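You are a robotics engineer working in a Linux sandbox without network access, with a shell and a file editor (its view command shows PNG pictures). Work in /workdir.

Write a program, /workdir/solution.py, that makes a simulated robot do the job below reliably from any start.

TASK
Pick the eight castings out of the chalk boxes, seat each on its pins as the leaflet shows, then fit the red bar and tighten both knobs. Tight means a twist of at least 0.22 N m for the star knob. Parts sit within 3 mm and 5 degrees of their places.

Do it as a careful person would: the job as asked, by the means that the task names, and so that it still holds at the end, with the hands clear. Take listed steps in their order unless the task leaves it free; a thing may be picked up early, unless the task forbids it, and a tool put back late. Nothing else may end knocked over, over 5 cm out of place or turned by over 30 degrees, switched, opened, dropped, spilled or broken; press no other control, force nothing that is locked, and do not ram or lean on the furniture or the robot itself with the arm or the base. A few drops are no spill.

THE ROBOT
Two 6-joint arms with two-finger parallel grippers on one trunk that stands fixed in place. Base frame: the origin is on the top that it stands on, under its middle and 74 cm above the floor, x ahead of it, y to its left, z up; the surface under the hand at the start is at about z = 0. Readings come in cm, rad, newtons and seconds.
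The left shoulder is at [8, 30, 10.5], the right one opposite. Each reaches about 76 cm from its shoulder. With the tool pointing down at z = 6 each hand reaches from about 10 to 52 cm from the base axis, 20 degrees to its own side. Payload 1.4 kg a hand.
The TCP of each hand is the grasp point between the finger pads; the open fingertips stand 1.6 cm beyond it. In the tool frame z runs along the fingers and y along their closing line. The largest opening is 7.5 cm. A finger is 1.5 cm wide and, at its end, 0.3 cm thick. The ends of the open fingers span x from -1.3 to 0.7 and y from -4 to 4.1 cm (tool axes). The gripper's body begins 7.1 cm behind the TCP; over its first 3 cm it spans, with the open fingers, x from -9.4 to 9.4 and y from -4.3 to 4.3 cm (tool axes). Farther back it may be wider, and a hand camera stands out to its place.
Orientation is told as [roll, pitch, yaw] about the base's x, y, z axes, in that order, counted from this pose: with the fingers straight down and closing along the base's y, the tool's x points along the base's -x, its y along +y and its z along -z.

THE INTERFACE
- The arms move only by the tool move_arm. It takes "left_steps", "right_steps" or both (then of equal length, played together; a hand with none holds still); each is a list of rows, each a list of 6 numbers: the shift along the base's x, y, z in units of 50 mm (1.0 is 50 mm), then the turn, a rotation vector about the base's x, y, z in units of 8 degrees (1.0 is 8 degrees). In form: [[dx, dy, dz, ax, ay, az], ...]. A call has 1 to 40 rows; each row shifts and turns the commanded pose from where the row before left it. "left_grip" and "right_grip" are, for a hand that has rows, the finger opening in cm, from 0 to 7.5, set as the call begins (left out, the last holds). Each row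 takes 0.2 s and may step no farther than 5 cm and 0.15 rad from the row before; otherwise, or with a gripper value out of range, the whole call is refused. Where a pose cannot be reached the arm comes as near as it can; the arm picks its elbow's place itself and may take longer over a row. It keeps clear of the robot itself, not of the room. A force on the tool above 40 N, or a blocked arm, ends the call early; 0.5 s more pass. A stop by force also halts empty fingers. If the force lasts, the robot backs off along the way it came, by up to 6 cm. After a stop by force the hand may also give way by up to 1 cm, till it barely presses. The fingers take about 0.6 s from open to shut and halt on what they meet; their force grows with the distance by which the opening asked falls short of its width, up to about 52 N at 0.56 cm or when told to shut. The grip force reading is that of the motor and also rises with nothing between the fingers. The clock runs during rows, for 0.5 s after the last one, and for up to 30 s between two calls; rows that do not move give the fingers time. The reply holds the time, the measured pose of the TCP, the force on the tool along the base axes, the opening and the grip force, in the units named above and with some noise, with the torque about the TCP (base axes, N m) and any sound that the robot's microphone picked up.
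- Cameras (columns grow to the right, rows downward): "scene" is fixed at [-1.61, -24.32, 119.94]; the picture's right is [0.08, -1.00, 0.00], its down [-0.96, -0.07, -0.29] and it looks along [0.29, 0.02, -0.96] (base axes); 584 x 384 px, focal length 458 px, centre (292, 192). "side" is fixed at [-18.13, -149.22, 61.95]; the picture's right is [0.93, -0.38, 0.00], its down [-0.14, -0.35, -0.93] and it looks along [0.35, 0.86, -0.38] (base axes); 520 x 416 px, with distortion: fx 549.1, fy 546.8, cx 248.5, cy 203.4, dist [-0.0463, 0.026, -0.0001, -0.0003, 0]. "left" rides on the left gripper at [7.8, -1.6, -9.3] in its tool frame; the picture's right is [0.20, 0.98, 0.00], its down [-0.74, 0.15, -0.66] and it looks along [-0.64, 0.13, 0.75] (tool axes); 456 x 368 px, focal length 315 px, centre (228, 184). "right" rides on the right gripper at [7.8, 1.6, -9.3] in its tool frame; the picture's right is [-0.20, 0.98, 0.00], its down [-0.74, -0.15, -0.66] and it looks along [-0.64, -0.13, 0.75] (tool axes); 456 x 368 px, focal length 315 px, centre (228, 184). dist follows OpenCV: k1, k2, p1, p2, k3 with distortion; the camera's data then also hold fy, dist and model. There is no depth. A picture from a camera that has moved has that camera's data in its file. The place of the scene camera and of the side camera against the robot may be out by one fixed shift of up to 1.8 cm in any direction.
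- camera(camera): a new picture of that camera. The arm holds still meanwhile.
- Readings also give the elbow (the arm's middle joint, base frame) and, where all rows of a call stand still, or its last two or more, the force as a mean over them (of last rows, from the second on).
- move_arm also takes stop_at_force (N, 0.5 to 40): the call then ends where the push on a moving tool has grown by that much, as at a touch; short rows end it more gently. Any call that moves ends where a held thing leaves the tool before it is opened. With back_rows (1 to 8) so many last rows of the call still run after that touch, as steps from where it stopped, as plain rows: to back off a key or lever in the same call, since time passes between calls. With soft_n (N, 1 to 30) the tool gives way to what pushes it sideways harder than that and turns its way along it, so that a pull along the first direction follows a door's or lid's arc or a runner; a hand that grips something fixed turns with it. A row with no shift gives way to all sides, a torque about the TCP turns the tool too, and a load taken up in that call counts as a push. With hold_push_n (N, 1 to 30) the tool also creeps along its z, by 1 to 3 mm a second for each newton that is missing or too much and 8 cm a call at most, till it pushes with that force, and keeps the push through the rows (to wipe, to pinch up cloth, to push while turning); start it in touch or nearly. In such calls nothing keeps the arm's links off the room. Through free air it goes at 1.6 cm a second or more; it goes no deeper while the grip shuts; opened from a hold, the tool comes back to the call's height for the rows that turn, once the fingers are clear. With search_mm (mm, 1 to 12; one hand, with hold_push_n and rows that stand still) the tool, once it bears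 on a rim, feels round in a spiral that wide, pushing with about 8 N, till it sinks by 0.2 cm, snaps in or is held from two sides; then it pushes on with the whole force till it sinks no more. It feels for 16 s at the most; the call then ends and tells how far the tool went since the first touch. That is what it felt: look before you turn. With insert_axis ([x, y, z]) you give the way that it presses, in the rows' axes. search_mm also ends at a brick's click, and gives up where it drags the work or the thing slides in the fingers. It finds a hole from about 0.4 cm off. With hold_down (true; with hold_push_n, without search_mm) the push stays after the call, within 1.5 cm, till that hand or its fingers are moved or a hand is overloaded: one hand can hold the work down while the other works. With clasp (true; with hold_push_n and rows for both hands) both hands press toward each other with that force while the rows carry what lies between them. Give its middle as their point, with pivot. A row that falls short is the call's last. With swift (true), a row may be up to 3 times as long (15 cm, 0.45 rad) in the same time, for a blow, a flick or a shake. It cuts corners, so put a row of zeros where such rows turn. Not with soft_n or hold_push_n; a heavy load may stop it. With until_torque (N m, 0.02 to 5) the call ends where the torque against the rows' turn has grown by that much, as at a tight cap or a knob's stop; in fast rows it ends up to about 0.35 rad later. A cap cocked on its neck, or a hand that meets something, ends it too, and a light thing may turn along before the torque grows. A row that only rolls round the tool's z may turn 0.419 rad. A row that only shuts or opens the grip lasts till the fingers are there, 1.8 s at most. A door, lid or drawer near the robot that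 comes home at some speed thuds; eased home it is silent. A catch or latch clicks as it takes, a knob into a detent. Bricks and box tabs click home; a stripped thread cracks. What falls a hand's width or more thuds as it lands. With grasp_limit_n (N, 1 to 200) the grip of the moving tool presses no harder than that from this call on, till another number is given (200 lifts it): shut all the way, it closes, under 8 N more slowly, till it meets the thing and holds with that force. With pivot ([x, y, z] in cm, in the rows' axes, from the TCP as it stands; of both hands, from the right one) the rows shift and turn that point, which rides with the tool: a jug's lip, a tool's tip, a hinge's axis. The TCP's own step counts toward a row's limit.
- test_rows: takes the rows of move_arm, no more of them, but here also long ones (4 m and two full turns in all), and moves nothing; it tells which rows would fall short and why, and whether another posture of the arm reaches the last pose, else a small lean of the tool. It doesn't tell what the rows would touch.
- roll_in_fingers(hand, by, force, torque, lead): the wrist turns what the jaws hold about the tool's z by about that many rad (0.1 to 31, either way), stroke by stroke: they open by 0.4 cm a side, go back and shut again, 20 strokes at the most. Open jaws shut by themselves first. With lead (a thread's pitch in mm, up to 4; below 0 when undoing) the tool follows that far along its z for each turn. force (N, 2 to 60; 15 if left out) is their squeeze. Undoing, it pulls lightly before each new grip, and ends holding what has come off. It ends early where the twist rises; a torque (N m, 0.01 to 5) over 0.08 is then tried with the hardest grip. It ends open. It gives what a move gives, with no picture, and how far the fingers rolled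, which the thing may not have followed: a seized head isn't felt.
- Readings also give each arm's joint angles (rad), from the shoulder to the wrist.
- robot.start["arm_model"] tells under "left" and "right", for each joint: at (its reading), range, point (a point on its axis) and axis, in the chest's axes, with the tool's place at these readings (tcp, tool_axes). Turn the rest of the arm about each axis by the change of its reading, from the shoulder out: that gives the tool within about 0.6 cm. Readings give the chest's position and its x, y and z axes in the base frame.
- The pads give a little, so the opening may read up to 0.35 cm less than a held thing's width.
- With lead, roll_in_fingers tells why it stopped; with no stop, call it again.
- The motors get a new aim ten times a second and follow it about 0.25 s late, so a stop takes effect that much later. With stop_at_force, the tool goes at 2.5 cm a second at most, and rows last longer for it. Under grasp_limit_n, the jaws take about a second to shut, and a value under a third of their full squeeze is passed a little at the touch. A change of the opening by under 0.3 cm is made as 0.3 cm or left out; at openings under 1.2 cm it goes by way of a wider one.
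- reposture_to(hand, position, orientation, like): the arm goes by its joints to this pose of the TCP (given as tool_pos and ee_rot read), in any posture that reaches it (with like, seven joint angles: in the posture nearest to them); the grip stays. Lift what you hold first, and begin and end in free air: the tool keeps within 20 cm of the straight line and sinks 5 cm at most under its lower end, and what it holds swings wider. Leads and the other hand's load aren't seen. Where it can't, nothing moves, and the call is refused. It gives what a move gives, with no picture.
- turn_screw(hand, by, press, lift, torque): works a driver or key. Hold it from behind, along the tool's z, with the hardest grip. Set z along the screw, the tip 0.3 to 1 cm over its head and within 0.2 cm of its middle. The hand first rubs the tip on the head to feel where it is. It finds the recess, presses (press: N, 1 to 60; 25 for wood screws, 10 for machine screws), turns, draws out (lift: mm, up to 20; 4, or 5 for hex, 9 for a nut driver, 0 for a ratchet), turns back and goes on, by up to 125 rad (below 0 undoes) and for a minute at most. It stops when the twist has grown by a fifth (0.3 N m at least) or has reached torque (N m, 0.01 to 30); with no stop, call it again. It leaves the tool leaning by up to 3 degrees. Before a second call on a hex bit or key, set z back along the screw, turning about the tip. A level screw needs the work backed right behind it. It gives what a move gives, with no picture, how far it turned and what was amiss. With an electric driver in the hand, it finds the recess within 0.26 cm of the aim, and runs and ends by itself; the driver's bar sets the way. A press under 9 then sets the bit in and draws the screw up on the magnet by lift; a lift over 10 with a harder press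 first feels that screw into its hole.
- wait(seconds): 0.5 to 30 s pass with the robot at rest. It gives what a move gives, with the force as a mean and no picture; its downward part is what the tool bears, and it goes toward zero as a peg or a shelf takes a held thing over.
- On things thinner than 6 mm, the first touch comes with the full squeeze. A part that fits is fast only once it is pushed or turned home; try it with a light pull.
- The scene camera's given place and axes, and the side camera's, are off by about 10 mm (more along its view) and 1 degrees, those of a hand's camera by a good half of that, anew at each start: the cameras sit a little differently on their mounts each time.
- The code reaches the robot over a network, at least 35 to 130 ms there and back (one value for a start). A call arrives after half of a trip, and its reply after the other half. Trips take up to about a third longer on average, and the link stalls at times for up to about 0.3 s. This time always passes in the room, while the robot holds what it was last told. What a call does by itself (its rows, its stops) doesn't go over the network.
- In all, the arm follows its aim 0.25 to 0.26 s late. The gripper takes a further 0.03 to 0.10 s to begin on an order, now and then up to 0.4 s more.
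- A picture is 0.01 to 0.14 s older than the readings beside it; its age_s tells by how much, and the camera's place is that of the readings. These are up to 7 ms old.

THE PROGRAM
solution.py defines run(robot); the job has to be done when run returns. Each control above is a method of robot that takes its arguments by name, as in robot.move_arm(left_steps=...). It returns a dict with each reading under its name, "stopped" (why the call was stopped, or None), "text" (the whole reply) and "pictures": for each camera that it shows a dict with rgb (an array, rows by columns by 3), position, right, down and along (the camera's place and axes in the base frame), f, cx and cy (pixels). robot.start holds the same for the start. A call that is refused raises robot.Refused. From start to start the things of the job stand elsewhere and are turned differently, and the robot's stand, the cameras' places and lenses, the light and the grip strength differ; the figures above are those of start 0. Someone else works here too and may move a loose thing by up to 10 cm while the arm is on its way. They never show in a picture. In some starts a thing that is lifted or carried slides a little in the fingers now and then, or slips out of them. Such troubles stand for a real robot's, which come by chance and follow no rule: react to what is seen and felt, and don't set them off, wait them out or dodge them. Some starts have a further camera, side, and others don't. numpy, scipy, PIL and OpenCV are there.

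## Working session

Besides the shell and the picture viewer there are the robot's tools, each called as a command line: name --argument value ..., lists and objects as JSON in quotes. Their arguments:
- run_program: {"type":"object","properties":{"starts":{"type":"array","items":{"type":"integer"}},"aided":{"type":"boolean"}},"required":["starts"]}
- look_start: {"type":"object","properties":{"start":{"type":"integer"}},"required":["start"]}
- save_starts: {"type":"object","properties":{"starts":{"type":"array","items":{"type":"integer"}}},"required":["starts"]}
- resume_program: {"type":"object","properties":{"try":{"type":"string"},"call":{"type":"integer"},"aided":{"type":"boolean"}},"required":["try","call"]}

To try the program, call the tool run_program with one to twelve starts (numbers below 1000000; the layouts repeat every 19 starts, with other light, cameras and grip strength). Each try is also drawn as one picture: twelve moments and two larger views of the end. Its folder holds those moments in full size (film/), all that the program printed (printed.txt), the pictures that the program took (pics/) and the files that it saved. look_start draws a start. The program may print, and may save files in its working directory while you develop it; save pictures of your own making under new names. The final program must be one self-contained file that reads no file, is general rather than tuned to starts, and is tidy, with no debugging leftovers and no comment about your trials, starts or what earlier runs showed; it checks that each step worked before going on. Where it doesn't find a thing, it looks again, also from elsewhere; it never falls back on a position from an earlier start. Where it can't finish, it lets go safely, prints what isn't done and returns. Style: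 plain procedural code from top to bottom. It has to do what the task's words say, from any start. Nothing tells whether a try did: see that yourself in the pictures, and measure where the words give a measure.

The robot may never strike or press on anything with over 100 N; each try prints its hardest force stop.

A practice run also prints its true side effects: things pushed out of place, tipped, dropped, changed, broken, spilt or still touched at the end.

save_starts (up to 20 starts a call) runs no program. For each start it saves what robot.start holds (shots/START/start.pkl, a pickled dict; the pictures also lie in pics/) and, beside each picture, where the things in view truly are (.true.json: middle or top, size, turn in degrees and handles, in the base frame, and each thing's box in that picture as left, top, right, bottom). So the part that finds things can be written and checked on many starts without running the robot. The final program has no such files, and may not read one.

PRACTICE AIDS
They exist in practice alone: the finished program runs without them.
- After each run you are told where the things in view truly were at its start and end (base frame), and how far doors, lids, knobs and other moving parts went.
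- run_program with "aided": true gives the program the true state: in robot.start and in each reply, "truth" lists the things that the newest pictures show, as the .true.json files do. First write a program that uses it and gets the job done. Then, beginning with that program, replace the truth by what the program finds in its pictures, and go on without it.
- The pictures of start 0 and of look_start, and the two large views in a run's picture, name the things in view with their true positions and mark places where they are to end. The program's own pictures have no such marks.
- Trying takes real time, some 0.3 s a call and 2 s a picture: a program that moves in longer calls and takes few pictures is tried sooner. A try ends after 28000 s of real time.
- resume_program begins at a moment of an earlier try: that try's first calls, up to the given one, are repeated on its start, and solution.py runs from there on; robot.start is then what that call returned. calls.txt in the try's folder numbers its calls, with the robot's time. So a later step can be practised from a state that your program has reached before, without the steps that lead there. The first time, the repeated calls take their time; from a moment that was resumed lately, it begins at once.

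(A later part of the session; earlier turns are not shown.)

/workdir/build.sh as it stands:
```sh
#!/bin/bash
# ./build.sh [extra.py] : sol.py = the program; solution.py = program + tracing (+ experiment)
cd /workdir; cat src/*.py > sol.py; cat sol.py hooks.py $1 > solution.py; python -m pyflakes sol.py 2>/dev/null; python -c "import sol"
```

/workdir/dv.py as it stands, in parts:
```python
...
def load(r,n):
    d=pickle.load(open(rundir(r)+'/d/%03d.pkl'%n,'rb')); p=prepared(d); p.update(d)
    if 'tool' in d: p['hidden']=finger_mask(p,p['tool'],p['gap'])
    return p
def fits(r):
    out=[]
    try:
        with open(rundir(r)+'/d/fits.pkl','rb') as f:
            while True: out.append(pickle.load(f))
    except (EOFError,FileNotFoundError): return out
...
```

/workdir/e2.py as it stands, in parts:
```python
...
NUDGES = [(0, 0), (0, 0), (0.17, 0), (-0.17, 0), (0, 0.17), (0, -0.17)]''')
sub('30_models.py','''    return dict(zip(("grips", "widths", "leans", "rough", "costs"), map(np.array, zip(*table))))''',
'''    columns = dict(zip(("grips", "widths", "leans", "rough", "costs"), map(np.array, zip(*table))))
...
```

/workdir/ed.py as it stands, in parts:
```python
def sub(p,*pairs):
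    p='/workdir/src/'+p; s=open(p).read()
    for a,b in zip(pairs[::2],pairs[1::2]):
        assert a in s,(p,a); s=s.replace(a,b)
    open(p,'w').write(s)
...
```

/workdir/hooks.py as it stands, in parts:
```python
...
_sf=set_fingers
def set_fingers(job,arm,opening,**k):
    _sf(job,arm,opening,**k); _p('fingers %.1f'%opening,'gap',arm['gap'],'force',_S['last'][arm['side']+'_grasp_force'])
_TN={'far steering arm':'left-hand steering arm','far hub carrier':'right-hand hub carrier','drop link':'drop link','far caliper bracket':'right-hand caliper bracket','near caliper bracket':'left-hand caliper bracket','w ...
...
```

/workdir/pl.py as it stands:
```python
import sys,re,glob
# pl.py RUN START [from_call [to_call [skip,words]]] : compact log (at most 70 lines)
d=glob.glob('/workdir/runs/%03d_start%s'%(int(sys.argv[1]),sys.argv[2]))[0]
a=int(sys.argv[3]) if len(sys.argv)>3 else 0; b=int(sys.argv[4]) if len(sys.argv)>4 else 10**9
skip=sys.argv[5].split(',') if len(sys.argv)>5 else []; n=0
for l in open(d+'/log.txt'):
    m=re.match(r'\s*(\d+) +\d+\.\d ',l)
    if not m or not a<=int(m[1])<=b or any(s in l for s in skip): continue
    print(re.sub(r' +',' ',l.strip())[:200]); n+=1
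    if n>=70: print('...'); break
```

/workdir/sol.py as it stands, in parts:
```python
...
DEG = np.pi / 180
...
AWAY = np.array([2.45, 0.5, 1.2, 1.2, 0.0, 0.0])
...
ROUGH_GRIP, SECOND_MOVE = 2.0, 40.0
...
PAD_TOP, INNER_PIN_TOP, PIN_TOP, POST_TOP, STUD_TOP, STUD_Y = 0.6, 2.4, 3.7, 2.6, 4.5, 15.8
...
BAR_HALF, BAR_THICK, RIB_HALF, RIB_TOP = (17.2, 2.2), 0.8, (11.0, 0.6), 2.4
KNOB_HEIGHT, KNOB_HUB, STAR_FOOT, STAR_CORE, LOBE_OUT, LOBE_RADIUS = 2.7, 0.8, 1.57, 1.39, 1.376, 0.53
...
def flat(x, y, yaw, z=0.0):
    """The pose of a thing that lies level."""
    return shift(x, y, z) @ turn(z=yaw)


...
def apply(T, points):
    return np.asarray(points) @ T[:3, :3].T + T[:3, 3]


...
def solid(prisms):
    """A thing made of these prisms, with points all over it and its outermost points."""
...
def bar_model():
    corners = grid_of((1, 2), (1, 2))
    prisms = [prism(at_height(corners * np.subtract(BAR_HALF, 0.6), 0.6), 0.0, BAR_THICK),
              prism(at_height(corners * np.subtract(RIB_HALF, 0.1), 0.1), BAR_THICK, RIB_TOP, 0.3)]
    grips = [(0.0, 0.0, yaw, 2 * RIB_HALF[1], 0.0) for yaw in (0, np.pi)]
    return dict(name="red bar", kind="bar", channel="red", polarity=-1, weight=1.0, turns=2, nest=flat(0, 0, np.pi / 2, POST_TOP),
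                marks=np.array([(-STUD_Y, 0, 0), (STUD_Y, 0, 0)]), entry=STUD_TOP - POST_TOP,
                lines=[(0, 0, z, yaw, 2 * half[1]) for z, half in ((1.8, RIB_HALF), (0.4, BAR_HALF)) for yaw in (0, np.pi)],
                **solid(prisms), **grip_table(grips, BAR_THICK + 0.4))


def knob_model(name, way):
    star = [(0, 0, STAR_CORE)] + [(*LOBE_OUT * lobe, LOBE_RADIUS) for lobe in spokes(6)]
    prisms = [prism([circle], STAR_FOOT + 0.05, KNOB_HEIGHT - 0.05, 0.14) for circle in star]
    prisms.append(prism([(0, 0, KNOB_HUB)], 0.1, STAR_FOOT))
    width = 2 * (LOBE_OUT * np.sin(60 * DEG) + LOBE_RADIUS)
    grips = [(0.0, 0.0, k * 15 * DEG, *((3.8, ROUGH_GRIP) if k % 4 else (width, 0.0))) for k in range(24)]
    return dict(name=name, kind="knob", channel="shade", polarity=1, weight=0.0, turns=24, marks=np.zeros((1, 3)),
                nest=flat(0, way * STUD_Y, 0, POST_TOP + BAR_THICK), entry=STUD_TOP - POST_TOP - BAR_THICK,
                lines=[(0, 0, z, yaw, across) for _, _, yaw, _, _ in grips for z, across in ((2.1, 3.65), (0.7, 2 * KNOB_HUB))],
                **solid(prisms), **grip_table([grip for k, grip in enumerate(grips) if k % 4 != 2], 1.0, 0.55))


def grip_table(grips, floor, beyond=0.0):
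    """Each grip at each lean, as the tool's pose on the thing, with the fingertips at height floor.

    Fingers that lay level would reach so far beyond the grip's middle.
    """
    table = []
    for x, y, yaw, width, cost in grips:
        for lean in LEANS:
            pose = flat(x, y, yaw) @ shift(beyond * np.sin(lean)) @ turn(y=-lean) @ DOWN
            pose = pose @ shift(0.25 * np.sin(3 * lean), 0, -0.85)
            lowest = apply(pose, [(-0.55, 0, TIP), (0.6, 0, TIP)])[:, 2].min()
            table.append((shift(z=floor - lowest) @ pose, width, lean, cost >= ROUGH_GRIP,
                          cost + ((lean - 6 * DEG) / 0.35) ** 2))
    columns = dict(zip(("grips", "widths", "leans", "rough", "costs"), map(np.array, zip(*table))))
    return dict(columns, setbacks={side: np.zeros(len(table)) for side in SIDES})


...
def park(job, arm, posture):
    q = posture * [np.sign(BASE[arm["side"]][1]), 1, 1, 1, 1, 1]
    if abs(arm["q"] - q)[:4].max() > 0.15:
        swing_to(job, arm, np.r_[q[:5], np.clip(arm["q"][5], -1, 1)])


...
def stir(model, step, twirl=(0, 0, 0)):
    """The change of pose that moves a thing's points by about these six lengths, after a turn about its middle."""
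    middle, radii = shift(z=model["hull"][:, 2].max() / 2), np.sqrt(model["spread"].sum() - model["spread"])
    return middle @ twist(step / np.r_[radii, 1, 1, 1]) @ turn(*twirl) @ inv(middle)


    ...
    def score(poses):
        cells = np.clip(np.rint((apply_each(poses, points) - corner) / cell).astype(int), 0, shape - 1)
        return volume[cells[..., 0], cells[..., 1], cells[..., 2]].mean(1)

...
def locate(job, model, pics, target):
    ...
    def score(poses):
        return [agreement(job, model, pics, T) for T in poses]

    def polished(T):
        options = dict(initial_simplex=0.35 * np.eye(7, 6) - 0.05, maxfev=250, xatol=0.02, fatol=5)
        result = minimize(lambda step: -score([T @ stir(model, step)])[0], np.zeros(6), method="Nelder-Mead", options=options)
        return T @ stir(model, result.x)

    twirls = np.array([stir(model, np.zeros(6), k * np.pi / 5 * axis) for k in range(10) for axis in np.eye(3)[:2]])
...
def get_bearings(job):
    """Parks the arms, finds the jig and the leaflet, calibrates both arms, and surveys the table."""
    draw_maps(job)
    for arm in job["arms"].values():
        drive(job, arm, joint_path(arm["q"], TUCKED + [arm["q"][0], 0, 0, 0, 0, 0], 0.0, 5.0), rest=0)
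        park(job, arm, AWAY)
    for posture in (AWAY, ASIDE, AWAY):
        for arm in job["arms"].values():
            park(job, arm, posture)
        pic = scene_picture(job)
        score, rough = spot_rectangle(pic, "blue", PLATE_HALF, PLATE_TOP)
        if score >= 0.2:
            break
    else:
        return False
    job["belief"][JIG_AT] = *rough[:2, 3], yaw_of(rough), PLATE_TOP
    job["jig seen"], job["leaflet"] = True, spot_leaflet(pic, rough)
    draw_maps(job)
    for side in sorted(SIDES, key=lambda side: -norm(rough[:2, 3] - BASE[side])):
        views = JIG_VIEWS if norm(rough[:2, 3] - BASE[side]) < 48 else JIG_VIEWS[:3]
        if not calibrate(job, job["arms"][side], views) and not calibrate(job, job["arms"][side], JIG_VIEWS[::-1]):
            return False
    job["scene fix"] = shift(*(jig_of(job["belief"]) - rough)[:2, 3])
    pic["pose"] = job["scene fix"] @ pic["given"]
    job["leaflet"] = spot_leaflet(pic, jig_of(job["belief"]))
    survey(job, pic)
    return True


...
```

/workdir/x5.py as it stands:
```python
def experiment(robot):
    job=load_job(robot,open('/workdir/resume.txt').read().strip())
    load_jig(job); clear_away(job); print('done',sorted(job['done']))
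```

```bash
cd /workdir; sed -i 's/^def set_fingers(job,arm,opening,\*\*k):/def set_fingers(job,arm,opening,*a,**k):/; s/_sf(job,arm,opening,\*\*k)/_sf(job,arm,opening,*a,**k)/' hooks.py; ./build.sh x5.py
```

```text
(no output)
```

resume_program --try "015_start218" --call 323 --aided true

```text
start 218: the program ran to its end; ended at 1209 s after 211 calls; force stops 0; side effects: none; picture: runs/017_start218/film.png
truly, at the start (base frame, cm): left-hand steering arm middle [33.6, -20.0, 1.0], turned -173.0 degrees; right-hand hub carrier middle [9.9, 51.3, 1.0], turned -91.0 degrees; drop link middle [47.4, 64.7, 1.0], turned -96.0 degrees; right-hand caliper bracket middle [15.0, -1.9, 1.0], turned 137.0 degrees; left-hand caliper bracket middle [37.3, 55.5, 1.0], turned -62.0 degrees; wishbone middle [44.9, -4.0, 1.0], turned 43.0 degrees; right-hand steering arm middle [14.7, 64.8, 1.0], turned 63.0 degrees; left-hand hub carrier middle [18.9, -26.9, 1.0], turned -127.0 degrees; keeper bar middle [50.4, 27.2, 1.2], turned -90.0 degrees; star knob middle [60.9, 50.9, 1.4], turned -176.0 degrees; star knob middle [29.1, -9.4, 1.4], turned -42.0 degrees; tape measure middle [68.5, -31.0, 3.3], turned -60.0 degrees
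truly, at the end (base frame, cm): left-hand steering arm middle [37.7, 35.8, 2.8], turned -90.0 degrees; right-hand hub carrier middle [37.6, 28.6, 2.8], turned -90.0 degrees; drop link middle [37.7, 21.4, 2.8], turned -90.0 degrees; right-hand caliper bracket middle [37.7, 14.2, 2.8], turned -90.0 degrees; left-hand caliper bracket middle [26.3, 35.8, 2.8], turned 90.0 degrees; wishbone middle [26.7, 28.6, 2.8], turned 90.0 degrees; right-hand steering arm middle [26.3, 21.4, 2.8], turned 90.0 degrees; left-hand hub carrier middle [26.4, 14.2, 2.8], turned 90.0 degrees; keeper bar middle [32.0, 25.1, 5.0], turned -90.0 degrees; star knob middle [32.0, 40.8, 6.0], turned -137.0 degrees; star knob middle [32.0, 9.2, 6.0], turned 45.0 degrees
done ['drop link', 'far caliper bracket', 'far hub carrier', 'far steering arm', 'left knob', 'near caliper bracket', 'near hub carrier', 'near steering arm', 'red bar', 'right knob', 'wishbone']
```

```bash
cd /workdir; python pl.py 17 218 323 372 drive | cut -c1-170 | head -64
```

```text
323 0.0 CHECKPOINT install far steering arm
323 0.0 CHECKPOINT install far hub carrier
323 0.0 CHECKPOINT install drop link
323 0.0 CHECKPOINT install far caliper bracket
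323 0.0 CHECKPOINT install near caliper bracket
323 0.0 CHECKPOINT install wishbone
323 0.0 CHECKPOINT install near steering arm
323 0.0 CHECKPOINT install near hub carrier
323 0.0 CHECKPOINT install far steering arm
323 0.0 CHECKPOINT install far hub carrier
323 0.0 CHECKPOINT install drop link
323 0.0 CHECKPOINT install far caliper bracket
323 0.0 CHECKPOINT install near caliper bracket
323 0.0 CHECKPOINT install wishbone
323 0.0 CHECKPOINT install near steering arm
323 0.0 CHECKPOINT install near hub carrier
323 0.0 CHECKPOINT install red bar
323 0.0 CHECKPOINT install red bar
323 0.0 CHECKPOINT install left knob
323 0.0 find left knob
323 0.0 plan left knob <59.60 51.80 0.00 yaw 0.0 tilt 0.0> None
326 639.5 look #1 <54.01 52.74 7.55 yaw -8.1 tilt 30.1>
326 639.5 recognise left knob [59.6 51.8 1.5] 12
326 639.5 match left knob 0.95 seen 1.00 d [ 0.09 -0.43 3.36] [-0.25 0.24 -0.06]
326 639.5 match left knob 0.37 seen 1.00 d [0.01 0.12 1.87] [ 0.61 -0.44 -0.25]
326 639.5 => True
326 639.5 => True
327 639.5 scene #2
327 639.5 plan left knob <60.35 51.32 -0.02 yaw 3.2 tilt 0.0> {side=left grip=8 spot=<28.00 48.00 0.00 yaw -15.0 tilt 0.0> turn=0.00 spare=2.00} lean 38 cost 2.5
327 639.5 pick left left knob 8 2.00
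328 642.0 fingers 5.4 gap 5.41 force 0.0
330 644.6 look #3 <54.79 51.11 8.26 yaw 3.6 tilt 37.1>
330 644.6 match left knob 0.94 seen 1.00 d [ 0.23 -0.62 0.17] [ 0.22 -0.43 0.08]
332 646.6 look #4 <56.63 50.72 7.29 yaw 3.3 tilt 37.6>
332 646.6 match left knob 0.94 seen 1.00 d [ 0.2 -0.6 -0.18] [-0.04 -0.01 -0.14]
332 646.6 take left left knob <-0.36 0.00 2.63 yaw 0.0 tilt 38.0> 3.44 4.55
336 655.0 fingers 0.0 gap 3.42 force 7.3
337 656.4 fingers 0.0 gap 3.34 force 55.7
337 656.4 => True
338 658.8 => True
338 658.8 set_down left <28.00 48.00 0.00 yaw -15.0 tilt 0.0>
340 664.4 look #5 <24.98 48.97 6.03 yaw -14.8 tilt 37.9>
340 664.4 match left knob 0.66 seen 0.64 d [-0.06 1.54 -1.32] [ 0.85 0.12 -0.16]
340 664.4 match left knob 0.61 seen 0.70 d [0.27 2. 0.92] [-0.26 0.01 0.09]
340 664.4 hold True [0.86 1.54 1. ] [-0.63 0.13 0.69] TRUE [25.9, 48.3, 5.0] y166 t1 [29.1, -9.4, 1.4] y-42 t0
342 668.9 let_go left 5.34
343 669.9 fingers 5.3 gap 5.34 force 0.1
344 672.5 find left knob
344 672.5 plan left knob <27.97 47.96 -0.35 yaw -15.2 tilt 0.2> {side=left grip=153 spot=None turn=1.31 spare=2.00} lean 0 cost 0.1
345 673.8 fingers 7.5 gap 7.46 force 0.0
347 678.2 look #6 <27.25 50.01 9.35 yaw -75.1 tilt 0.4>
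347 678.2 recognise left knob [27.97 47.96 1.15] 12
347 678.2 match left knob 0.98 seen 1.00 d [ 0.04 0.03 -12.62] [-0.38 -0.61 0.09]
347 678.2 => True
347 678.2 => True
347 678.2 plan left knob <27.72 48.16 0.03 yaw -12.6 tilt 0.0> {side=left grip=153 spot=None turn=1.31 spare=2.00} lean 0 cost 0.1
347 678.2 pick left left knob 153 2.00
348 679.7 fingers 5.4 gap 5.46 force 0.1
350 681.8 look #7 <27.59 48.42 6.69 yaw -72.5 tilt 0.7>
350 681.8 match left knob 0.98 seen 1.00 d [0.09 0.01 0.21] [-0.03 -0.01 -0.02]
352 683.7 look #8 <27.67 48.14 4.66 yaw -72.0 tilt 0.1>
352 683.7 match left knob 0.94 seen 1.00 d [ 0.06 -0.04 0.01] [ 0.03 -0.04 -0.06]
352 683.7 take left left knob <0.00 0.00 2.60 yaw -60.0 tilt 0.0> 3.44 2.12
354 688.4 fingers 0.0 gap 3.47 force 6.7
```

```bash
cd /workdir; cat > t_kh.py <<'E'
from dv import *
import re
for d in sorted(glob.glob('runs/01[23457]_start*')):
    r=d[6:8]+'_'+d.split('start')[1]; L=open(d+'/log.txt').read().split('\n'); F=None
    for i,l in enumerate(L):
        m=re.search(r'look #(\d+) <.* tilt ([\d.]+)>',l)
        if not m or float(m[2])<14 or 'knob' not in L[i+1] or 'set_down' not in ' '.join(L[i-3:i]): continue
        h=[x for x in L[i+1:i+4] if ' hold ' in x]
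        if not h: continue
        F=F or fits(r); n=int(m[1]); f=[x for x in F if x[0]==n]; p=load(r,n)
        tr=[np.array(eval(t)) for t in re.findall(r'\[[-\d., ]+,[-\d., ]+\]',h[0])]
        out=[]
        for T in (p['pose']@f[0][2],p['pose']@f[0][3]):
            c=apply(T,(0,0,1.35)); t=min(tr,key=lambda t:norm(t-c)); w=p['tool'][:2,2]/norm(p['tool'][:2,2]); e=t-c
            out.append(np.array([e[:2]@w,e[2]]))
        print(r,n,'lean',m[2],'true-prior',out[0],'true-fit',out[1],'%.2f'%f[0][4])
E
python t_kh.py | head -40
```

```text
12_19 119 lean 43.7 true-prior [ 0.88 -0.24] true-fit [ 1.4  -0.12] 0.42
12_21 91 lean 37.2 true-prior [1.09 0.61] true-fit [0.9 0.5] 0.68
12_21 103 lean 23.8 true-prior [ 0.13 -0.1 ] true-fit [ 0.27 -0.05] 0.97
12_28 98 lean 44.4 true-prior [ 0.78 -0.17] true-fit [ 0.79 -0.3 ] 0.55
13_101 231 lean 29.6 true-prior [0.27 0.09] true-fit [ 0.53 -0.  ] 0.80
13_103 178 lean 30.7 true-prior [0.19 0.12] true-fit [0.61 0.01] 0.75
13_48 96 lean 15.7 true-prior [ 0.18 -0.18] true-fit [ 0.23 -0.18] 0.90
14_105 163 lean 24.7 true-prior [ 0.26 -0.13] true-fit [ 0.34 -0.23] 0.84
14_105 173 lean 32.6 true-prior [-0.35 -0.36] true-fit [-0.59 -0.18] 0.99
14_106 192 lean 17.8 true-prior [ 0.17 -0.18] true-fit [ 0.21 -0.1 ] 0.98
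15_209 92 lean 15.5 true-prior [ 0.3  -0.32] true-fit [ 0.39 -0.29] 0.97
15_209 103 lean 43.6 true-prior [1.74 0.17] true-fit [1.06 0.18] 0.78
15_210 124 lean 31.6 true-prior [ 0.74 -0.16] true-fit [ 1.24 -0.26] 0.89
15_211 92 lean 38.1 true-prior [1.68 0.82] true-fit [1.6  0.73] 0.63
15_211 103 lean 29.7 true-prior [-0.1   0.17] true-fit [-0.08  0.01] 0.97
15_211 119 lean 23.4 true-prior [0.29 0.11] true-fit [0.16 0.06] 0.92
15_221 120 lean 31.0 true-prior [ 0.36 -0.21] true-fit [ 0.71 -0.17] 0.83
15_224 101 lean 24.1 true-prior [ 0.99 -0.08] true-fit [ 0.97 -0.15] 0.86
15_224 141 lean 32.4 true-prior [-1.36  0.3 ] true-fit [-0.93  0.12] 0.82
15_226 122 lean 32.4 true-prior [ 1.22 -0.09] true-fit [ 1.15 -0.  ] 0.81
17_218 5 lean 37.9 true-prior [0.79 0.31] true-fit [-0.1   0.47] 0.66
```

```bash
cd /workdir; sed -e "s/or 'knob' not in L\[i+1\]/or 'knob' in L[i+1] or 'bar' in L[i+1]/; s/float(m\[2\])<14/float(m[2])<22/" -e "s/c=apply(T,(0,0,1.35))/H=M[f[0][1]]['relief']; c=apply(T,(H.max(0)+H.min(0))\/2)/" t_kh.py > t_kh2.py; python t_kh2.py | head -40; Z=1.5 python dv.py 15_211 91 92; cp v/a.png v/b.png;  Z=1.5 python dv.py 17_218 4 5; python -c "
import cv2,numpy as np
cv2.imwrite('v/a.png',np.vstack([cv2.imread('v/b.png')[:400],cv2.imread('v/a.png')[:400]]))"
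```

```text
12_27 65 lean 32.4 true-prior [ 0.27 -0.31] true-fit [ 0.61 -0.23] 0.90
12_29 14 lean 24.4 true-prior [ 0.66 -0.36] true-fit [ 0.43 -0.31] 0.92
13_100 119 lean 24.1 true-prior [0.68 0.55] true-fit [0.65 0.55] 0.84
13_101 183 lean 34.1 true-prior [-0.98 -0.01] true-fit [-1.15  0.05] 0.45
13_103 85 lean 31.9 true-prior [ 0.61 -0.46] true-fit [ 0.36 -0.39] 0.48
13_105 14 lean 23.8 true-prior [ 0.18 -0.41] true-fit [ 0.07 -0.38] 0.93
13_46 63 lean 32.1 true-prior [ 0.25 -0.46] true-fit [ 0.59 -0.42] 0.44
13_48 13 lean 24.3 true-prior [ 0.54 -0.46] true-fit [ 0.42 -0.32] 0.91
14_100 69 lean 24.3 true-prior [0.96 0.99] true-fit [0.87 0.84] 0.81
14_105 14 lean 23.0 true-prior [ 0.19 -0.51] true-fit [ 0.22 -0.49] 0.92
14_108 155 lean 23.3 true-prior [-0.11 -0.06] true-fit [ 0.01 -0.06] 0.86
14_110 83 lean 23.8 true-prior [ 0.58 -0.05] true-fit [ 0.53 -0.01] 0.97
14_111 99 lean 24.5 true-prior [ 0.01 -0.03] true-fit [ 0.02 -0.1 ] 0.93
15_210 70 lean 23.8 true-prior [0.73 0.01] true-fit [ 0.7  -0.07] 0.84
15_210 82 lean 25.0 true-prior [0.66 0.08] true-fit [0.54 0.01] 0.94
15_212 16 lean 24.5 true-prior [ 0.19 -0.24] true-fit [ 0.3  -0.14] 0.97
15_214 52 lean 23.9 true-prior [0.84 0.65] true-fit [0.83 0.71] 0.80
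15_224 73 lean 23.4 true-prior [0.51 0.07] true-fit [0.38 0.09] 0.95
15_225 41 lean 24.1 true-prior [-0.06  0.07] true-fit [-0.06 -0.02] 0.93
15_225 62 lean 23.5 true-prior [-0.92  0.19] true-fit [-1.21  0.25] 0.99
```

View /workdir/v/a.png

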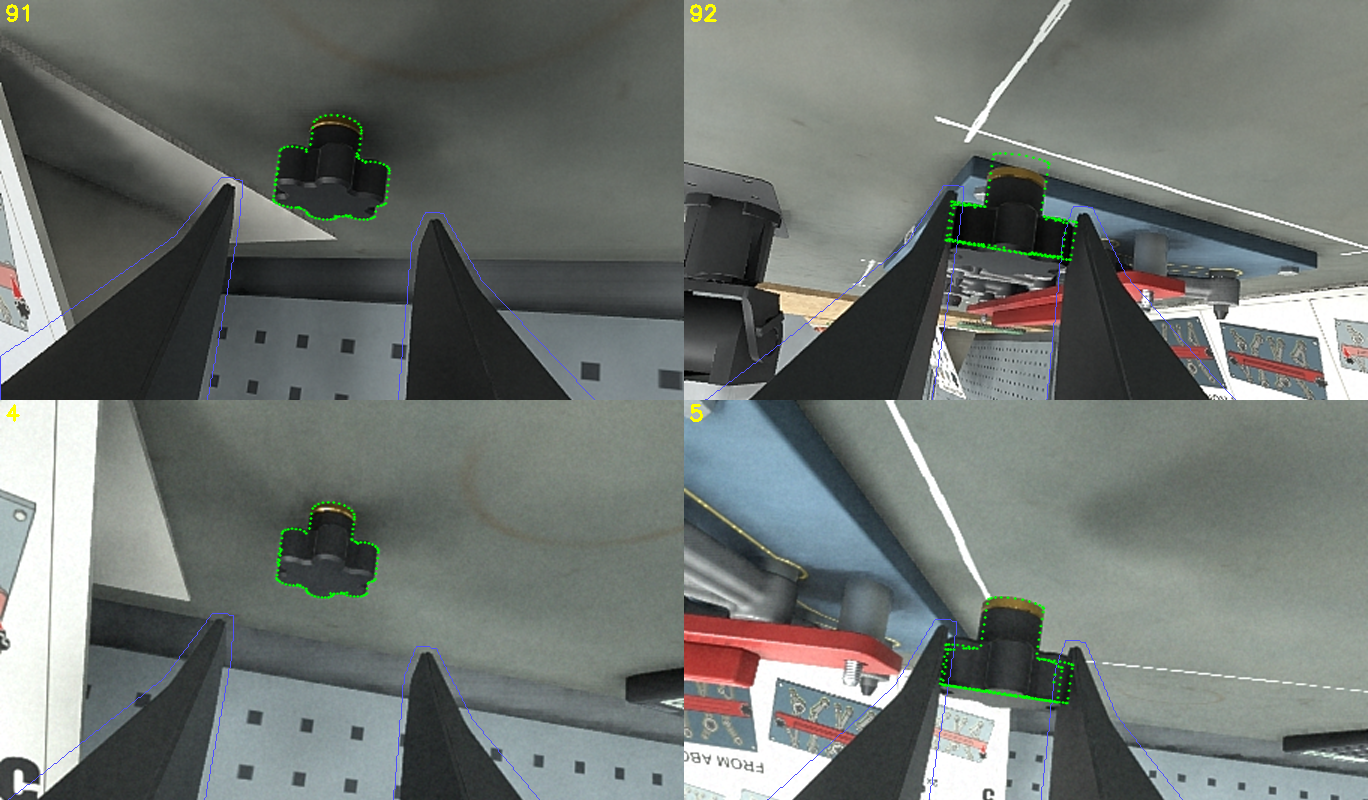

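```bash
cd /workdir; cat lint.py; python lint.py | cut -c1-100 | head -50; cat src/10_geom.py src/40_find.py
```

```text
import ast,builtins,sys,symtable
src=open('/workdir/sol.py').read(); top=symtable.symtable(src,'sol','exec')
G={s.get_name() for s in top.get_symbols() if s.is_assigned() or s.is_imported() or s.is_namespace()}|set(dir(builtins)); used=set()
def walk(t):
    for s in t.get_symbols():
        if s.is_referenced() and (s.is_global() or t is top):
            used.add(s.get_name())
            if s.get_name() not in G: print('undefined',s.get_name(),'in',t.get_name())
        if t is not top and s.is_local() and not s.is_referenced() and not s.is_free() and s.get_name() not in('_','.0') and not any(s.get_name() in [x.get_name() for x in c.get_symbols()] for c in t.get_children()): print('unused local',s.get_name(),'in',t.get_name())
    for c in t.get_children(): walk(c)
walk(top); print('unused globals',[n for n in G-used-set(dir(builtins))])
print('long lines',[i+1 for i,l in enumerate(src.split('\n')) if len(l)>120], 'lines',src.count('\n'))
unused local stops in prism
unused local ring in casting_model
unused local width in knob_model
unused local tool in finger_mask
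unused local gap in finger_mask
unused local way in finger_mask
unused local z in finger_mask
unused local spread in search_jig
unused local view in spot_castings
unused local visible in spot_castings
unused local loose in spot_castings
unused local spot in spot_castings
unused local cells in spot_castings
unused local step in spot_castings
unused local gap in hand_points
unused local target in view_poses
unused local leans in view_poses
unused local distances in view_poses
unused local shifts in match_near
unused local kind in loose_names
unused local left in survey
unused local model in climb
unused local polished in locate
unused local job in views_round
unused local far in views_round
unused local toward in views_round
unused local width in steer
unused local job in check_hold
unused local shifts in check_hold
unused globals ['run']
long lines [407, 409, 421, 1577] lines 2161

# ---------------------------------------------------------------- poses

def turn(x=0.0, y=0.0, z=0.0):
    """The pose that turns by this rotation vector."""
    T = np.eye(4)
    T[:3, :3] = cv2.Rodrigues(np.array([x, y, z], float))[0]
    return T


def shift(x=0.0, y=0.0, z=0.0):
    T = np.eye(4)
    T[:3, 3] = x, y, z
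    return T


def flat(x, y, yaw, z=0.0):
    """The pose of a thing that lies level."""
    return shift(x, y, z) @ turn(z=yaw)


def twist(v):
    """The pose of six numbers: rotation vector, then shift."""
    return shift(*v[3:6]) @ turn(*v[:3])


def untwist(T):
    return np.r_[Rotation.from_matrix(T[:3, :3]).as_rotvec(), T[:3, 3]]


def yaw_of(T):
    return np.arctan2(T[1, 0] - T[0, 1], T[0, 0] + T[1, 1])


def tilt_of(T):
    return np.arccos(np.clip(T[2, 2], -1, 1))


def levelled(T, z=None):
    return flat(T[0, 3], T[1, 3], yaw_of(T), T[2, 3] if z is None else z)


def apply(T, points):
    return np.asarray(points) @ T[:3, :3].T + T[:3, 3]


def apply_each(poses, points):
    return np.swapaxes(poses[..., :3, :3] @ points.T + poses[..., :3, 3:], -1, -2)


def at_height(xy, z):
    xy = np.asarray(xy, float)
    return np.concatenate([xy, np.broadcast_to(z, xy.shape[:-1])[..., None]], -1)


def spokes(count):
    angles = np.arange(count) * 2 * np.pi / count
    return np.c_[np.cos(angles), np.sin(angles)]


def hinge(axis, angles):
    """A stack of poses that turn about the x, y or z axis (0, 1, 2)."""
    T = np.tile(np.eye(4), np.shape(angles) + (1, 1))
    i, j = (axis + 1) % 3, (axis + 2) % 3
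    T[..., i, i] = T[..., j, j] = np.cos(angles)
    T[..., j, i], T[..., i, j] = np.sin(angles), -np.sin(angles)
    return T


def forward(side, q):
    """The tool's pose at joint angles (azimuth, shoulder, elbow, pitch, yaw, roll), or a stack of such."""
    azimuth, shoulder, elbow, pitch, yaw, roll = np.moveaxis(q, -1, 0)
    return (shift(*BASE[side], SHOULDER_Z) @ hinge(2, azimuth) @ shift(SHOULDER_OUT) @ hinge(1, shoulder)
            @ shift(z=UPPER_ARM) @ hinge(1, elbow - np.pi / 2) @ shift(FOREARM[0], 0, FOREARM[1])
            @ hinge(1, pitch - np.pi / 2) @ shift(z=-WRIST) @ hinge(0, yaw) @ shift(z=-HAND)
            @ hinge(2, roll) @ shift(-TCP_OUT) @ DOWN)


def inverse(side, T):
    """The joint angles for one tool pose or a stack of them. Too far a pose gives a straight elbow."""
    x, z = T[..., :3, 0], T[..., :3, 2]
    w = T[..., :3, 3] - TCP_OUT * x - HAND * z - [*BASE[side], SHOULDER_Z]
    azimuth = np.arctan2(w[..., 1], w[..., 0])
    c, s = np.cos(azimuth), np.sin(azimuth)
    yaw = np.arcsin(np.clip(c * z[..., 1] - s * z[..., 0], -1, 1))
    pitch = np.arctan2(-c * z[..., 0] - s * z[..., 1], -z[..., 2])
    ahead = np.stack([c * np.cos(pitch), s * np.cos(pitch), -np.sin(pitch)], -1)
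    roll = np.arctan2(-(x * np.cross(ahead, z)).sum(-1), -(x * ahead).sum(-1))
    r = np.hypot(w[..., 0], w[..., 1]) - SHOULDER_OUT + WRIST * np.sin(pitch)
    h = w[..., 2] + WRIST * np.cos(pitch)
    length = np.hypot(*FOREARM)
    bend = np.arccos(np.clip((r * r + h * h - UPPER_ARM ** 2 - length ** 2) / (2 * UPPER_ARM * length), -1, 1))
    shoulder = np.arctan2(r, h) - np.arctan2(length * np.sin(bend), UPPER_ARM + length * np.cos(bend))
    elbow = bend + np.arctan2(FOREARM[1], FOREARM[0])
    return np.stack([azimuth, shoulder, elbow, pitch + np.pi - shoulder - elbow, yaw, roll], -1)

# ---------------------------------------------------------------- finding things in a picture

def yellow_lines(pic):
    """The pixels along the middle of thin yellow lines."""
    rgb = np.log(pic["colour"] + 30)
    yellow = cv2.GaussianBlur((rgb[..., 0] + rgb[..., 1]) / 2 - rgb[..., 2], (0, 0), 1.3)
    gy, gx = np.gradient(yellow)
    gxy, gxx = np.gradient(gx)
    gyy = np.gradient(gy, axis=0)
    curve = (gxx + gyy) / 2 - np.hypot((gxx - gyy) / 2, gxy)
    angle = 0.5 * np.arctan2(2 * gxy, gxx - gyy) + np.pi / 2
    nx, ny = np.cos(angle), np.sin(angle)
    step = -(gx * nx + gy * ny) / np.minimum(curve, -1e-6)
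    around = cv2.blur(pic["shade"], (9, 9))
    line = (curve < -0.014) & (abs(step) < 0.6) & (pic["shade"] > around) & (pic["red"] < 0.25) & (pic["hidden"] == 0)
    rows, columns = np.nonzero(line)
    return np.c_[columns + 0.5 + (step * nx)[line], rows + 0.5 + (step * ny)[line]]


def off_outline(outlines, xy):
    cells = (xy + np.add(PLATE_HALF, 2)) / JIG_CELL
    return map_coordinates(outlines, np.moveaxis(cells, -1, 0), order=1, mode="nearest")


def fit_jig(pic, outlines, prior, spread):
    """The jig's pose that lays its outlines on the picture's yellow lines, and how many points agree."""
    pixels = yellow_lines(pic)
    xy, depth = on_plane(pic, inv(prior) @ pic["pose"], pixels, 0.0)
    near = (abs(xy) < np.add(PLATE_HALF, 0.8)).all(1)
    pixels, xy, scale = pixels[near], xy[near], pic["f"] / depth[near]
    if len(pixels) < 60:
        return dict(count=0, match=0.0)
    shifts = grid_of((0.8, 0.2), (0.8, 0.2))
    score = np.exp(-(off_outline(outlines, xy[::1 + len(xy) // 400] - shifts[:, None]) / 0.25) ** 2).mean(1)

    def errors(v):
        camera = inv(prior @ twist(v * spread)) @ pic["pose"]
        return off_outline(outlines, on_plane(pic, camera, pixels, 0.0)[0]) * scale

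    v = np.r_[0, 0, 0, shifts[score.argmax()], 0] / spread
    for soft in (6, 3, 1.5, 0.7):
        v, covariance = solve(errors, v, 3, soft)
    agree = abs(errors(v)) < 0.8
    return dict(pose=prior @ twist(v * spread), covariance=covariance * np.outer(spread, spread),
                count=agree.sum(), match=agree.mean())


def search_jig(pic, outlines, guesses):
    """Like fit_jig, from the best few of many guessed poses, each of which may be off sideways by 9 cm."""
    pixels, cell, margin, found = yellow_lines(pic), 5 * JIG_CELL, 36, []
    closeness = np.exp(-(outlines[::5, ::5] / 0.3) ** 2).astype(np.float32)
    for guess in guesses:
        xy = on_plane(pic, inv(guess) @ pic["pose"], pixels, 0.0)[0]
        cells = np.rint((xy + np.add(PLATE_HALF, 2)) / cell).astype(int) + margin
        counts = np.zeros(np.add(closeness.shape, 2 * margin), np.float32)
        np.add.at(counts, tuple(cells[((cells >= 0) & (cells < counts.shape)).all(1)].T), 1)
        _, score, _, (column, row) = cv2.minMaxLoc(cv2.matchTemplate(counts, closeness, cv2.TM_CCORR))
        found.append((score, guess @ shift((row - margin) * cell, (column - margin) * cell)))
    spread = np.array([0.06] * 3 + [3.0, 3.0, 1.5])
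    fits = [fit_jig(pic, outlines, pose, spread) for _, pose in sorted(found, key=lambda entry: -entry[0])[:8]]
    return max(fits, key=lambda fit: fit["count"] * fit["match"])


def top_view(pic, channel, corner, size, cell, z):
    """A channel resampled on the plane at height z, rows along x and columns along y."""
    x, y = (corner[i] + cell * np.arange(int(size[i] / cell)) for i in (0, 1))
    points = at_height(np.stack(np.meshgrid(x, y, indexing="ij"), -1), z)
    pixels = project(pic, np.eye(4), points)
    return sample(pic[channel], pixels), in_sight(pic, pixels)


def peaks(image, floor, apart, most):
    """The highest local maxima, as (row, column)."""
    top = (image >= cv2.dilate(image, np.ones((apart, apart), np.uint8))) & (image > floor)
    return np.argwhere(top)[np.argsort(-image[top])[:most]]


def ring_response(view, visible, radius, bore, cell):
    """How much each place of a top view looks like a bright boss with a dark bore."""
    reach = int((radius + 0.45) / cell)
    r = np.hypot(*np.mgrid[-reach:reach + 1, -reach:reach + 1]) * cell
    zones = [r < bore, (r > bore + 0.08) & (r < radius - 0.05), (r > radius + 0.08) & (r < radius + 0.45)]
    hole, face, rim = (cv2.filter2D(view, -1, (zone / zone.sum()).astype(np.float32)) for zone in zones)
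    quarters = []
    for way in spokes(4):
        zone = zones[1] & (np.tensordot(way, np.mgrid[-reach:reach + 1, -reach:reach + 1], 1) * cell > 0.6 * r)
        quarters.append(cv2.filter2D(view, -1, (zone / zone.sum()).astype(np.float32)))
    return np.where(visible, np.minimum(np.min(quarters, 0) - hole, 2 * (face - rim) + 0.1), 0).astype(np.float32)


def casting_template(model, blur):
    """Points on and around a casting, with the shade expected there."""
    xy = grid_of((7.0, 0.2), (5.0, 0.2))
    outside = outline_distance(model, xy)
    r = norm(xy[:, None] - model["bosses"][:, :2], axis=2)

    def smooth(values, width):
        return cv2.GaussianBlur(values.reshape(71, -1).astype(np.float32), (0, 0), width / 0.2).ravel()

    def within(radii):
        return np.clip((radii - r).max(1) / 0.2 + 0.5, 0, 1)

    value = np.where(outside < -0.1, 0.15, -0.6 * smooth(outside < 0, 0.8))
    value += within(model["bosses"][:, 2] - 0.05) * (0.5 - value)
    value += within(model["bosses"][:, 3]) * (-0.7 - value)
    z = np.select([within(model["bosses"][:, 2] + 0.3) > 0, outside < 0], [CASTING_HEIGHT, WEB_HEIGHT], 0.7)
    return at_height(xy, z)[outside < 0.6], smooth(value, blur)[outside < 0.6]


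def likeness(pic, template, poses):
    """The correlation of the picture with a template at each pose, less for what is out of sight."""
    points, value = template
    pixels = project(pic, np.eye(4), apply_each(poses, points))
    weight = in_sight(pic, pixels).astype(np.float32)
    count = weight.sum(1, keepdims=True) + 1e-6
    seen = sample(pic["shade"], pixels)
    seen = (seen - (seen * weight).sum(1, keepdims=True) / count) * weight
    value = (value - (value * weight).sum(1, keepdims=True) / count) * weight
    spread = ((seen ** 2).sum(1) + 0.05 ** 2 * count[:, 0]) * ((value ** 2).sum(1) + 1e-6)
    return (seen * value).sum(1) / np.sqrt(spread) * np.sqrt(weight.mean(1))


def spot_castings(pic, models, corner, size, cell):
    """Likely places of these castings on the table within an area: (likeness, name, pose), best first."""
    view, visible = top_view(pic, "shade", corner, size, cell, CASTING_HEIGHT)
    rings = {(r, bore): ring_response(view, visible, r, bore, cell)
             for r, bore in {tuple(b[2:]) for model in models for b in model["bosses"]}}
    loose = {key: cv2.dilate(image, np.ones((3, 3), np.uint8)) for key, image in rings.items()}
    angles = np.arange(180) * 2 * DEG
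    turns = np.array([turn(z=angle)[:2, :2] for angle in angles])
    blur = max(0.08, 0.6 * pic["pose"][2, 3] / pic["f"])
    found = []
    for model in models:
        bosses, template, tried = model["bosses"], casting_template(model, blur), []
        for anchor in bosses[:2]:
            spots = corner + cell * peaks(rings[tuple(anchor[2:])], 0.03, int(1.2 / cell) | 1, 60)
            places = spots[:, None, None] + np.einsum("aij,bj->abi", turns, bosses[:, :2] - anchor[:2])
            for spot, place in zip(spots, places):
                cells = (place - corner)[..., ::-1] / cell + 0.5
                fit = np.mean([np.tanh(sample(loose[tuple(b[2:])], cells[None, :, i])[0] / 0.2)
                               for i, b in enumerate(bosses)], 0)
                tried += [(fit[a], flat(*spot, angles[a]) @ shift(*-anchor[:2]))
                          for a, _ in peaks(fit[:, None], 0.1, 9, 3)]
        poses = np.array([T for _, T in sorted(tried, key=lambda entry: -entry[0])[:60]]).reshape(-1, 4, 4)
        if not len(poses):
            continue
        for T in poses[np.argsort(-likeness(pic, template, poses))[:6]]:
            for step in (0.2, 0.1, 0.1):
                options = T @ np.array([flat(x * step, y * step, a * step / 4) for x, y, a in grid_of(*[(1, 1)] * 3)])
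                scores = likeness(pic, template, options)
                T = options[scores.argmax()]
            found.append((scores.max(), model["name"], T))
    return sorted(found, key=lambda entry: -entry[0])


def spot_rectangle(pic, channel, half, z):
    """The place on the table of a rectangle that stands out in this channel: (likeness, pose)."""
    view, visible = top_view(pic, channel, *TABLE, 0.5, z)
    view = np.where(visible, np.clip((view - np.median(view[visible])) / 0.3, 0, 1), 0.3).astype(np.float32)
    reach = np.ceil(np.hypot(*half) + 3)
    xy = grid_of((reach, 0.5), (reach, 0.5))
    best = (0.0, np.eye(4))
    for angle in np.arange(-90, 90, 2) * DEG:
        outside = (abs(xy @ turn(z=angle)[:2, :2]) - half).max(1).reshape(int(4 * reach + 1), -1)
        inner, rim = outside < 0, (outside > 0.5) & (outside < 3)
        response = cv2.filter2D(view, -1, (inner / inner.sum() - rim / rim.sum()).astype(np.float32))
        if response.max() > best[0]:
            cell = np.unravel_index(response.argmax(), response.shape)
            best = (response.max(), flat(*(TABLE[0] + 0.5 * np.array(cell)), angle))
    return best


def spot_knobs(pic, corner, size, cell):
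    """Likely places of knobs within an area, as discs darker and less green than the table: (likeness, pose)."""
    pic = dict(pic, knob=pic["shade"] - 3 * pic["mauve"])
    view, visible = top_view(pic, "knob", corner, size, cell, KNOB_HEIGHT - 0.5)
    if not visible.any():
        return []
    view -= np.median(view[visible])
    reach, found = int(3.6 / cell), []
    offsets = np.mgrid[-reach:reach + 1, -reach:reach + 1] * cell
    r = np.hypot(*offsets)
    inner, outer = [], []
    for way in spokes(6):
        sector = np.tensordot(way, offsets, 1) >= 0.8 * r
        for means, zone in ((inner, sector & (r < 1.5)), (outer, sector & (r > 2.6) & (r < 3.6))):
            means.append(cv2.filter2D(view, -1, (zone / zone.sum()).astype(np.float32)))
    around = np.median(outer, 0)
    contrast = np.minimum(around - np.max(inner, 0), 0.4) - (np.sort(abs(outer - around), 0)[3] + abs(around)) / 2
    visible[[0, 1, 2, -3, -2, -1]] = visible[:, [0, 1, 2, -3, -2, -1]] = False
    contrast = np.where(visible, cv2.blur(contrast, (3, 3)), 0).astype(np.float32)
    for spot in map(tuple, peaks(contrast, 0.1, int(4 / cell) | 1, 16)):
        dark = view < 0.4 * around[spot] + 0.6 * np.mean(inner, 0)[spot]
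        labels = cv2.connectedComponents(dark.astype(np.uint8))[1]
        if (labels == labels[spot]).sum() * cell ** 2 < 25:
            found.append((3 * contrast[spot], flat(*(corner + cell * np.array(spot)), 0.0)))
    return found


def spot_leaflet(pic, jig):
    """The ends of the foot of the leaflet's stand: the near edge of the white area beyond the jig."""
    corner, cell = jig[:2, 3] + [8, -50], 0.25
    view, visible = top_view(pic, "shade", corner, (36, 100), cell, 0.0)
    table = np.median(top_view(pic, "shade", corner - [25, 0], (25, 100), 1.0, 0.0)[0])
    white = cv2.morphologyEx((visible & (view > table + 0.25)).astype(np.uint8), cv2.MORPH_CLOSE, np.ones((5, 5)))
    count, labels, stats, _ = cv2.connectedComponentsWithStats(white)
    if count < 2 or stats[1:, cv2.CC_STAT_AREA].max() * cell ** 2 < 100:
        return None
    area = labels == 1 + stats[1:, cv2.CC_STAT_AREA].argmax()
    columns = np.flatnonzero(area.any(0))
    front = corner + cell * np.c_[area.argmax(0)[columns], columns]
    lines = [(slope, x) for slope in np.arange(-0.5, 0.5, 0.01) for x in front[::8] @ [1, -slope]]
    on_line = max((abs(front @ [1, -slope] - x) < 0.5 for slope, x in lines), key=np.sum)
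    return front[on_line][[0, -1]]
```

```bash
cd /workdir; python - <<'E'
from ed import *
sub('30_models.py','''    return dict(name="red bar", kind="bar", channel="red", polarity=-1, weight=1.0, turns=2, nest=flat(0, 0, np.pi / 2, POST_TOP),
                marks=np.array([(-STUD_Y, 0, 0), (STUD_Y, 0, 0)]), entry=STUD_TOP - POST_TOP,
                lines=[(0, 0, z, yaw, 2 * half[1]) for z, half in ((1.8, RIB_HALF), (0.4, BAR_HALF)) for yaw in (0, np.pi)],
                **solid(prisms), **grip_table(grips, BAR_THICK + 0.4))''',
'''    lines = [(0, 0, z, yaw, 2 * half[1]) for z, half in ((1.8, RIB_HALF), (0.4, BAR_HALF)) for yaw in (0, np.pi)]
    return dict(name="red bar", kind="bar", channel="red", polarity=-1, weight=1.0, turns=2, lines=lines,
                nest=flat(0, 0, np.pi / 2, POST_TOP), marks=np.array([(-STUD_Y, 0, 0), (STUD_Y, 0, 0)]),
                entry=STUD_TOP - POST_TOP, **solid(prisms), **grip_table(grips, BAR_THICK + 0.4))''',
'''    return dict(name=name, kind="knob", channel="shade", polarity=1, weight=0.0, turns=24, marks=np.zeros((1, 3)),
                nest=flat(0, way * STUD_Y, 0, POST_TOP + BAR_THICK), entry=STUD_TOP - POST_TOP - BAR_THICK,
                lines=[(0, 0, z, yaw, across) for _, _, yaw, _, _ in grips for z, across in ((2.1, 3.65), (0.7, 2 * KNOB_HUB))],
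                **solid(prisms), **grip_table([grip for k, grip in enumerate(grips) if k % 4 != 2], 1.0, 0.55))''',
'''    lines = [(0, 0, z, k * 15 * DEG, across) for k in range(24) for z, across in ((2.1, 3.65), (0.7, 2 * KNOB_HUB))]
    return dict(name=name, kind="knob", channel="shade", polarity=1, weight=0.0, turns=24, lines=lines,
                nest=flat(0, way * STUD_Y, 0, POST_TOP + BAR_THICK), marks=np.zeros((1, 3)),
                entry=STUD_TOP - POST_TOP - BAR_THICK, **solid(prisms), **grip_table(grips, 1.0, 0.55))''',
'''    grips = [(0.0, 0.0, k * 15 * DEG, *((3.8, ROUGH_GRIP) if k % 4 else (width, 0.0))) for k in range(24)]
''','''    grips = [(0.0, 0.0, (60 * k + off) * DEG, *((3.8, ROUGH_GRIP) if off else (width, 0.0)))
             for k in range(6) for off in (0, 15, 45)]
''',
'''    Fingers that lay level would reach so far beyond the grip's middle.
''','''    Leaning fingers reach past the grip's middle, by beyond times the sine of their lean.
''')
sub('75_fallen.py','''        options = dict(initial_simplex=0.35 * np.eye(7, 6) - 0.05, maxfev=250, xatol=0.02, fatol=5)
        result = minimize(lambda step: -score([T @ stir(model, step)])[0], np.zeros(6), method="Nelder-Mead", options=options)
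''','''        result = minimize(lambda step: -score([T @ stir(model, step)])[0], np.zeros(6), method="Nelder-Mead",
                          options=dict(initial_simplex=0.35 * np.eye(7, 6) - 0.05, maxfev=250, xatol=0.02, fatol=5))
''')
sub('90_run.py','''0.0, 5.0), rest=0)
        park(job, arm, AWAY)
''','''0.0, 5.0), rest=0)
''')
E
./build.sh x4.py; python lint.py | tail -2; grep -n -A3 "^$" sol.py | python -c "
import re
s=open('/workdir/sol.py').read()
for m in re.finditer(r'(\n+)# -{20,} (.*)',s): print(len(m[1]),m[2])"
```

```text
unused globals ['run']
long lines [] lines 2161
2 the robot
2 the work
2 the belief
2 poses
2 pictures and edges
2 models of the things
2 finding things in a picture
2 the arms
3 room to move
2 looking and learning
2 keeping track of the loose things
2 planning
2 finding a thing that has fallen
2 taking, carrying and setting down
3 fitting things to the jig
2 setting a fallen thing upright
3 turning the knobs
3 the job
```

```bash
cd /workdir; python - <<'E'
import glob
for p in sorted(glob.glob('src/*.py'))[1:]:
    s=open(p).read(); open(p,'w').write('\n\n'+s.strip('\n')+'\n')
E
./build.sh x4.py; python - <<'E'
import re
s=open('/workdir/sol.py').read()
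print([len(m[1]) for m in re.finditer(r'(\n+)# -{20,} (.*)',s)], len(re.findall(r'\n{4,}',s)))
E
rm -rf runs/016_start218; df -h /workdir | tail -1
```

```text
[2, 2, 2, 3, 3, 3, 3, 3, 3, 3, 3, 3, 3, 3, 3, 3, 3, 3] 0
/dev/vda        252G   13G   69G  16% /
```

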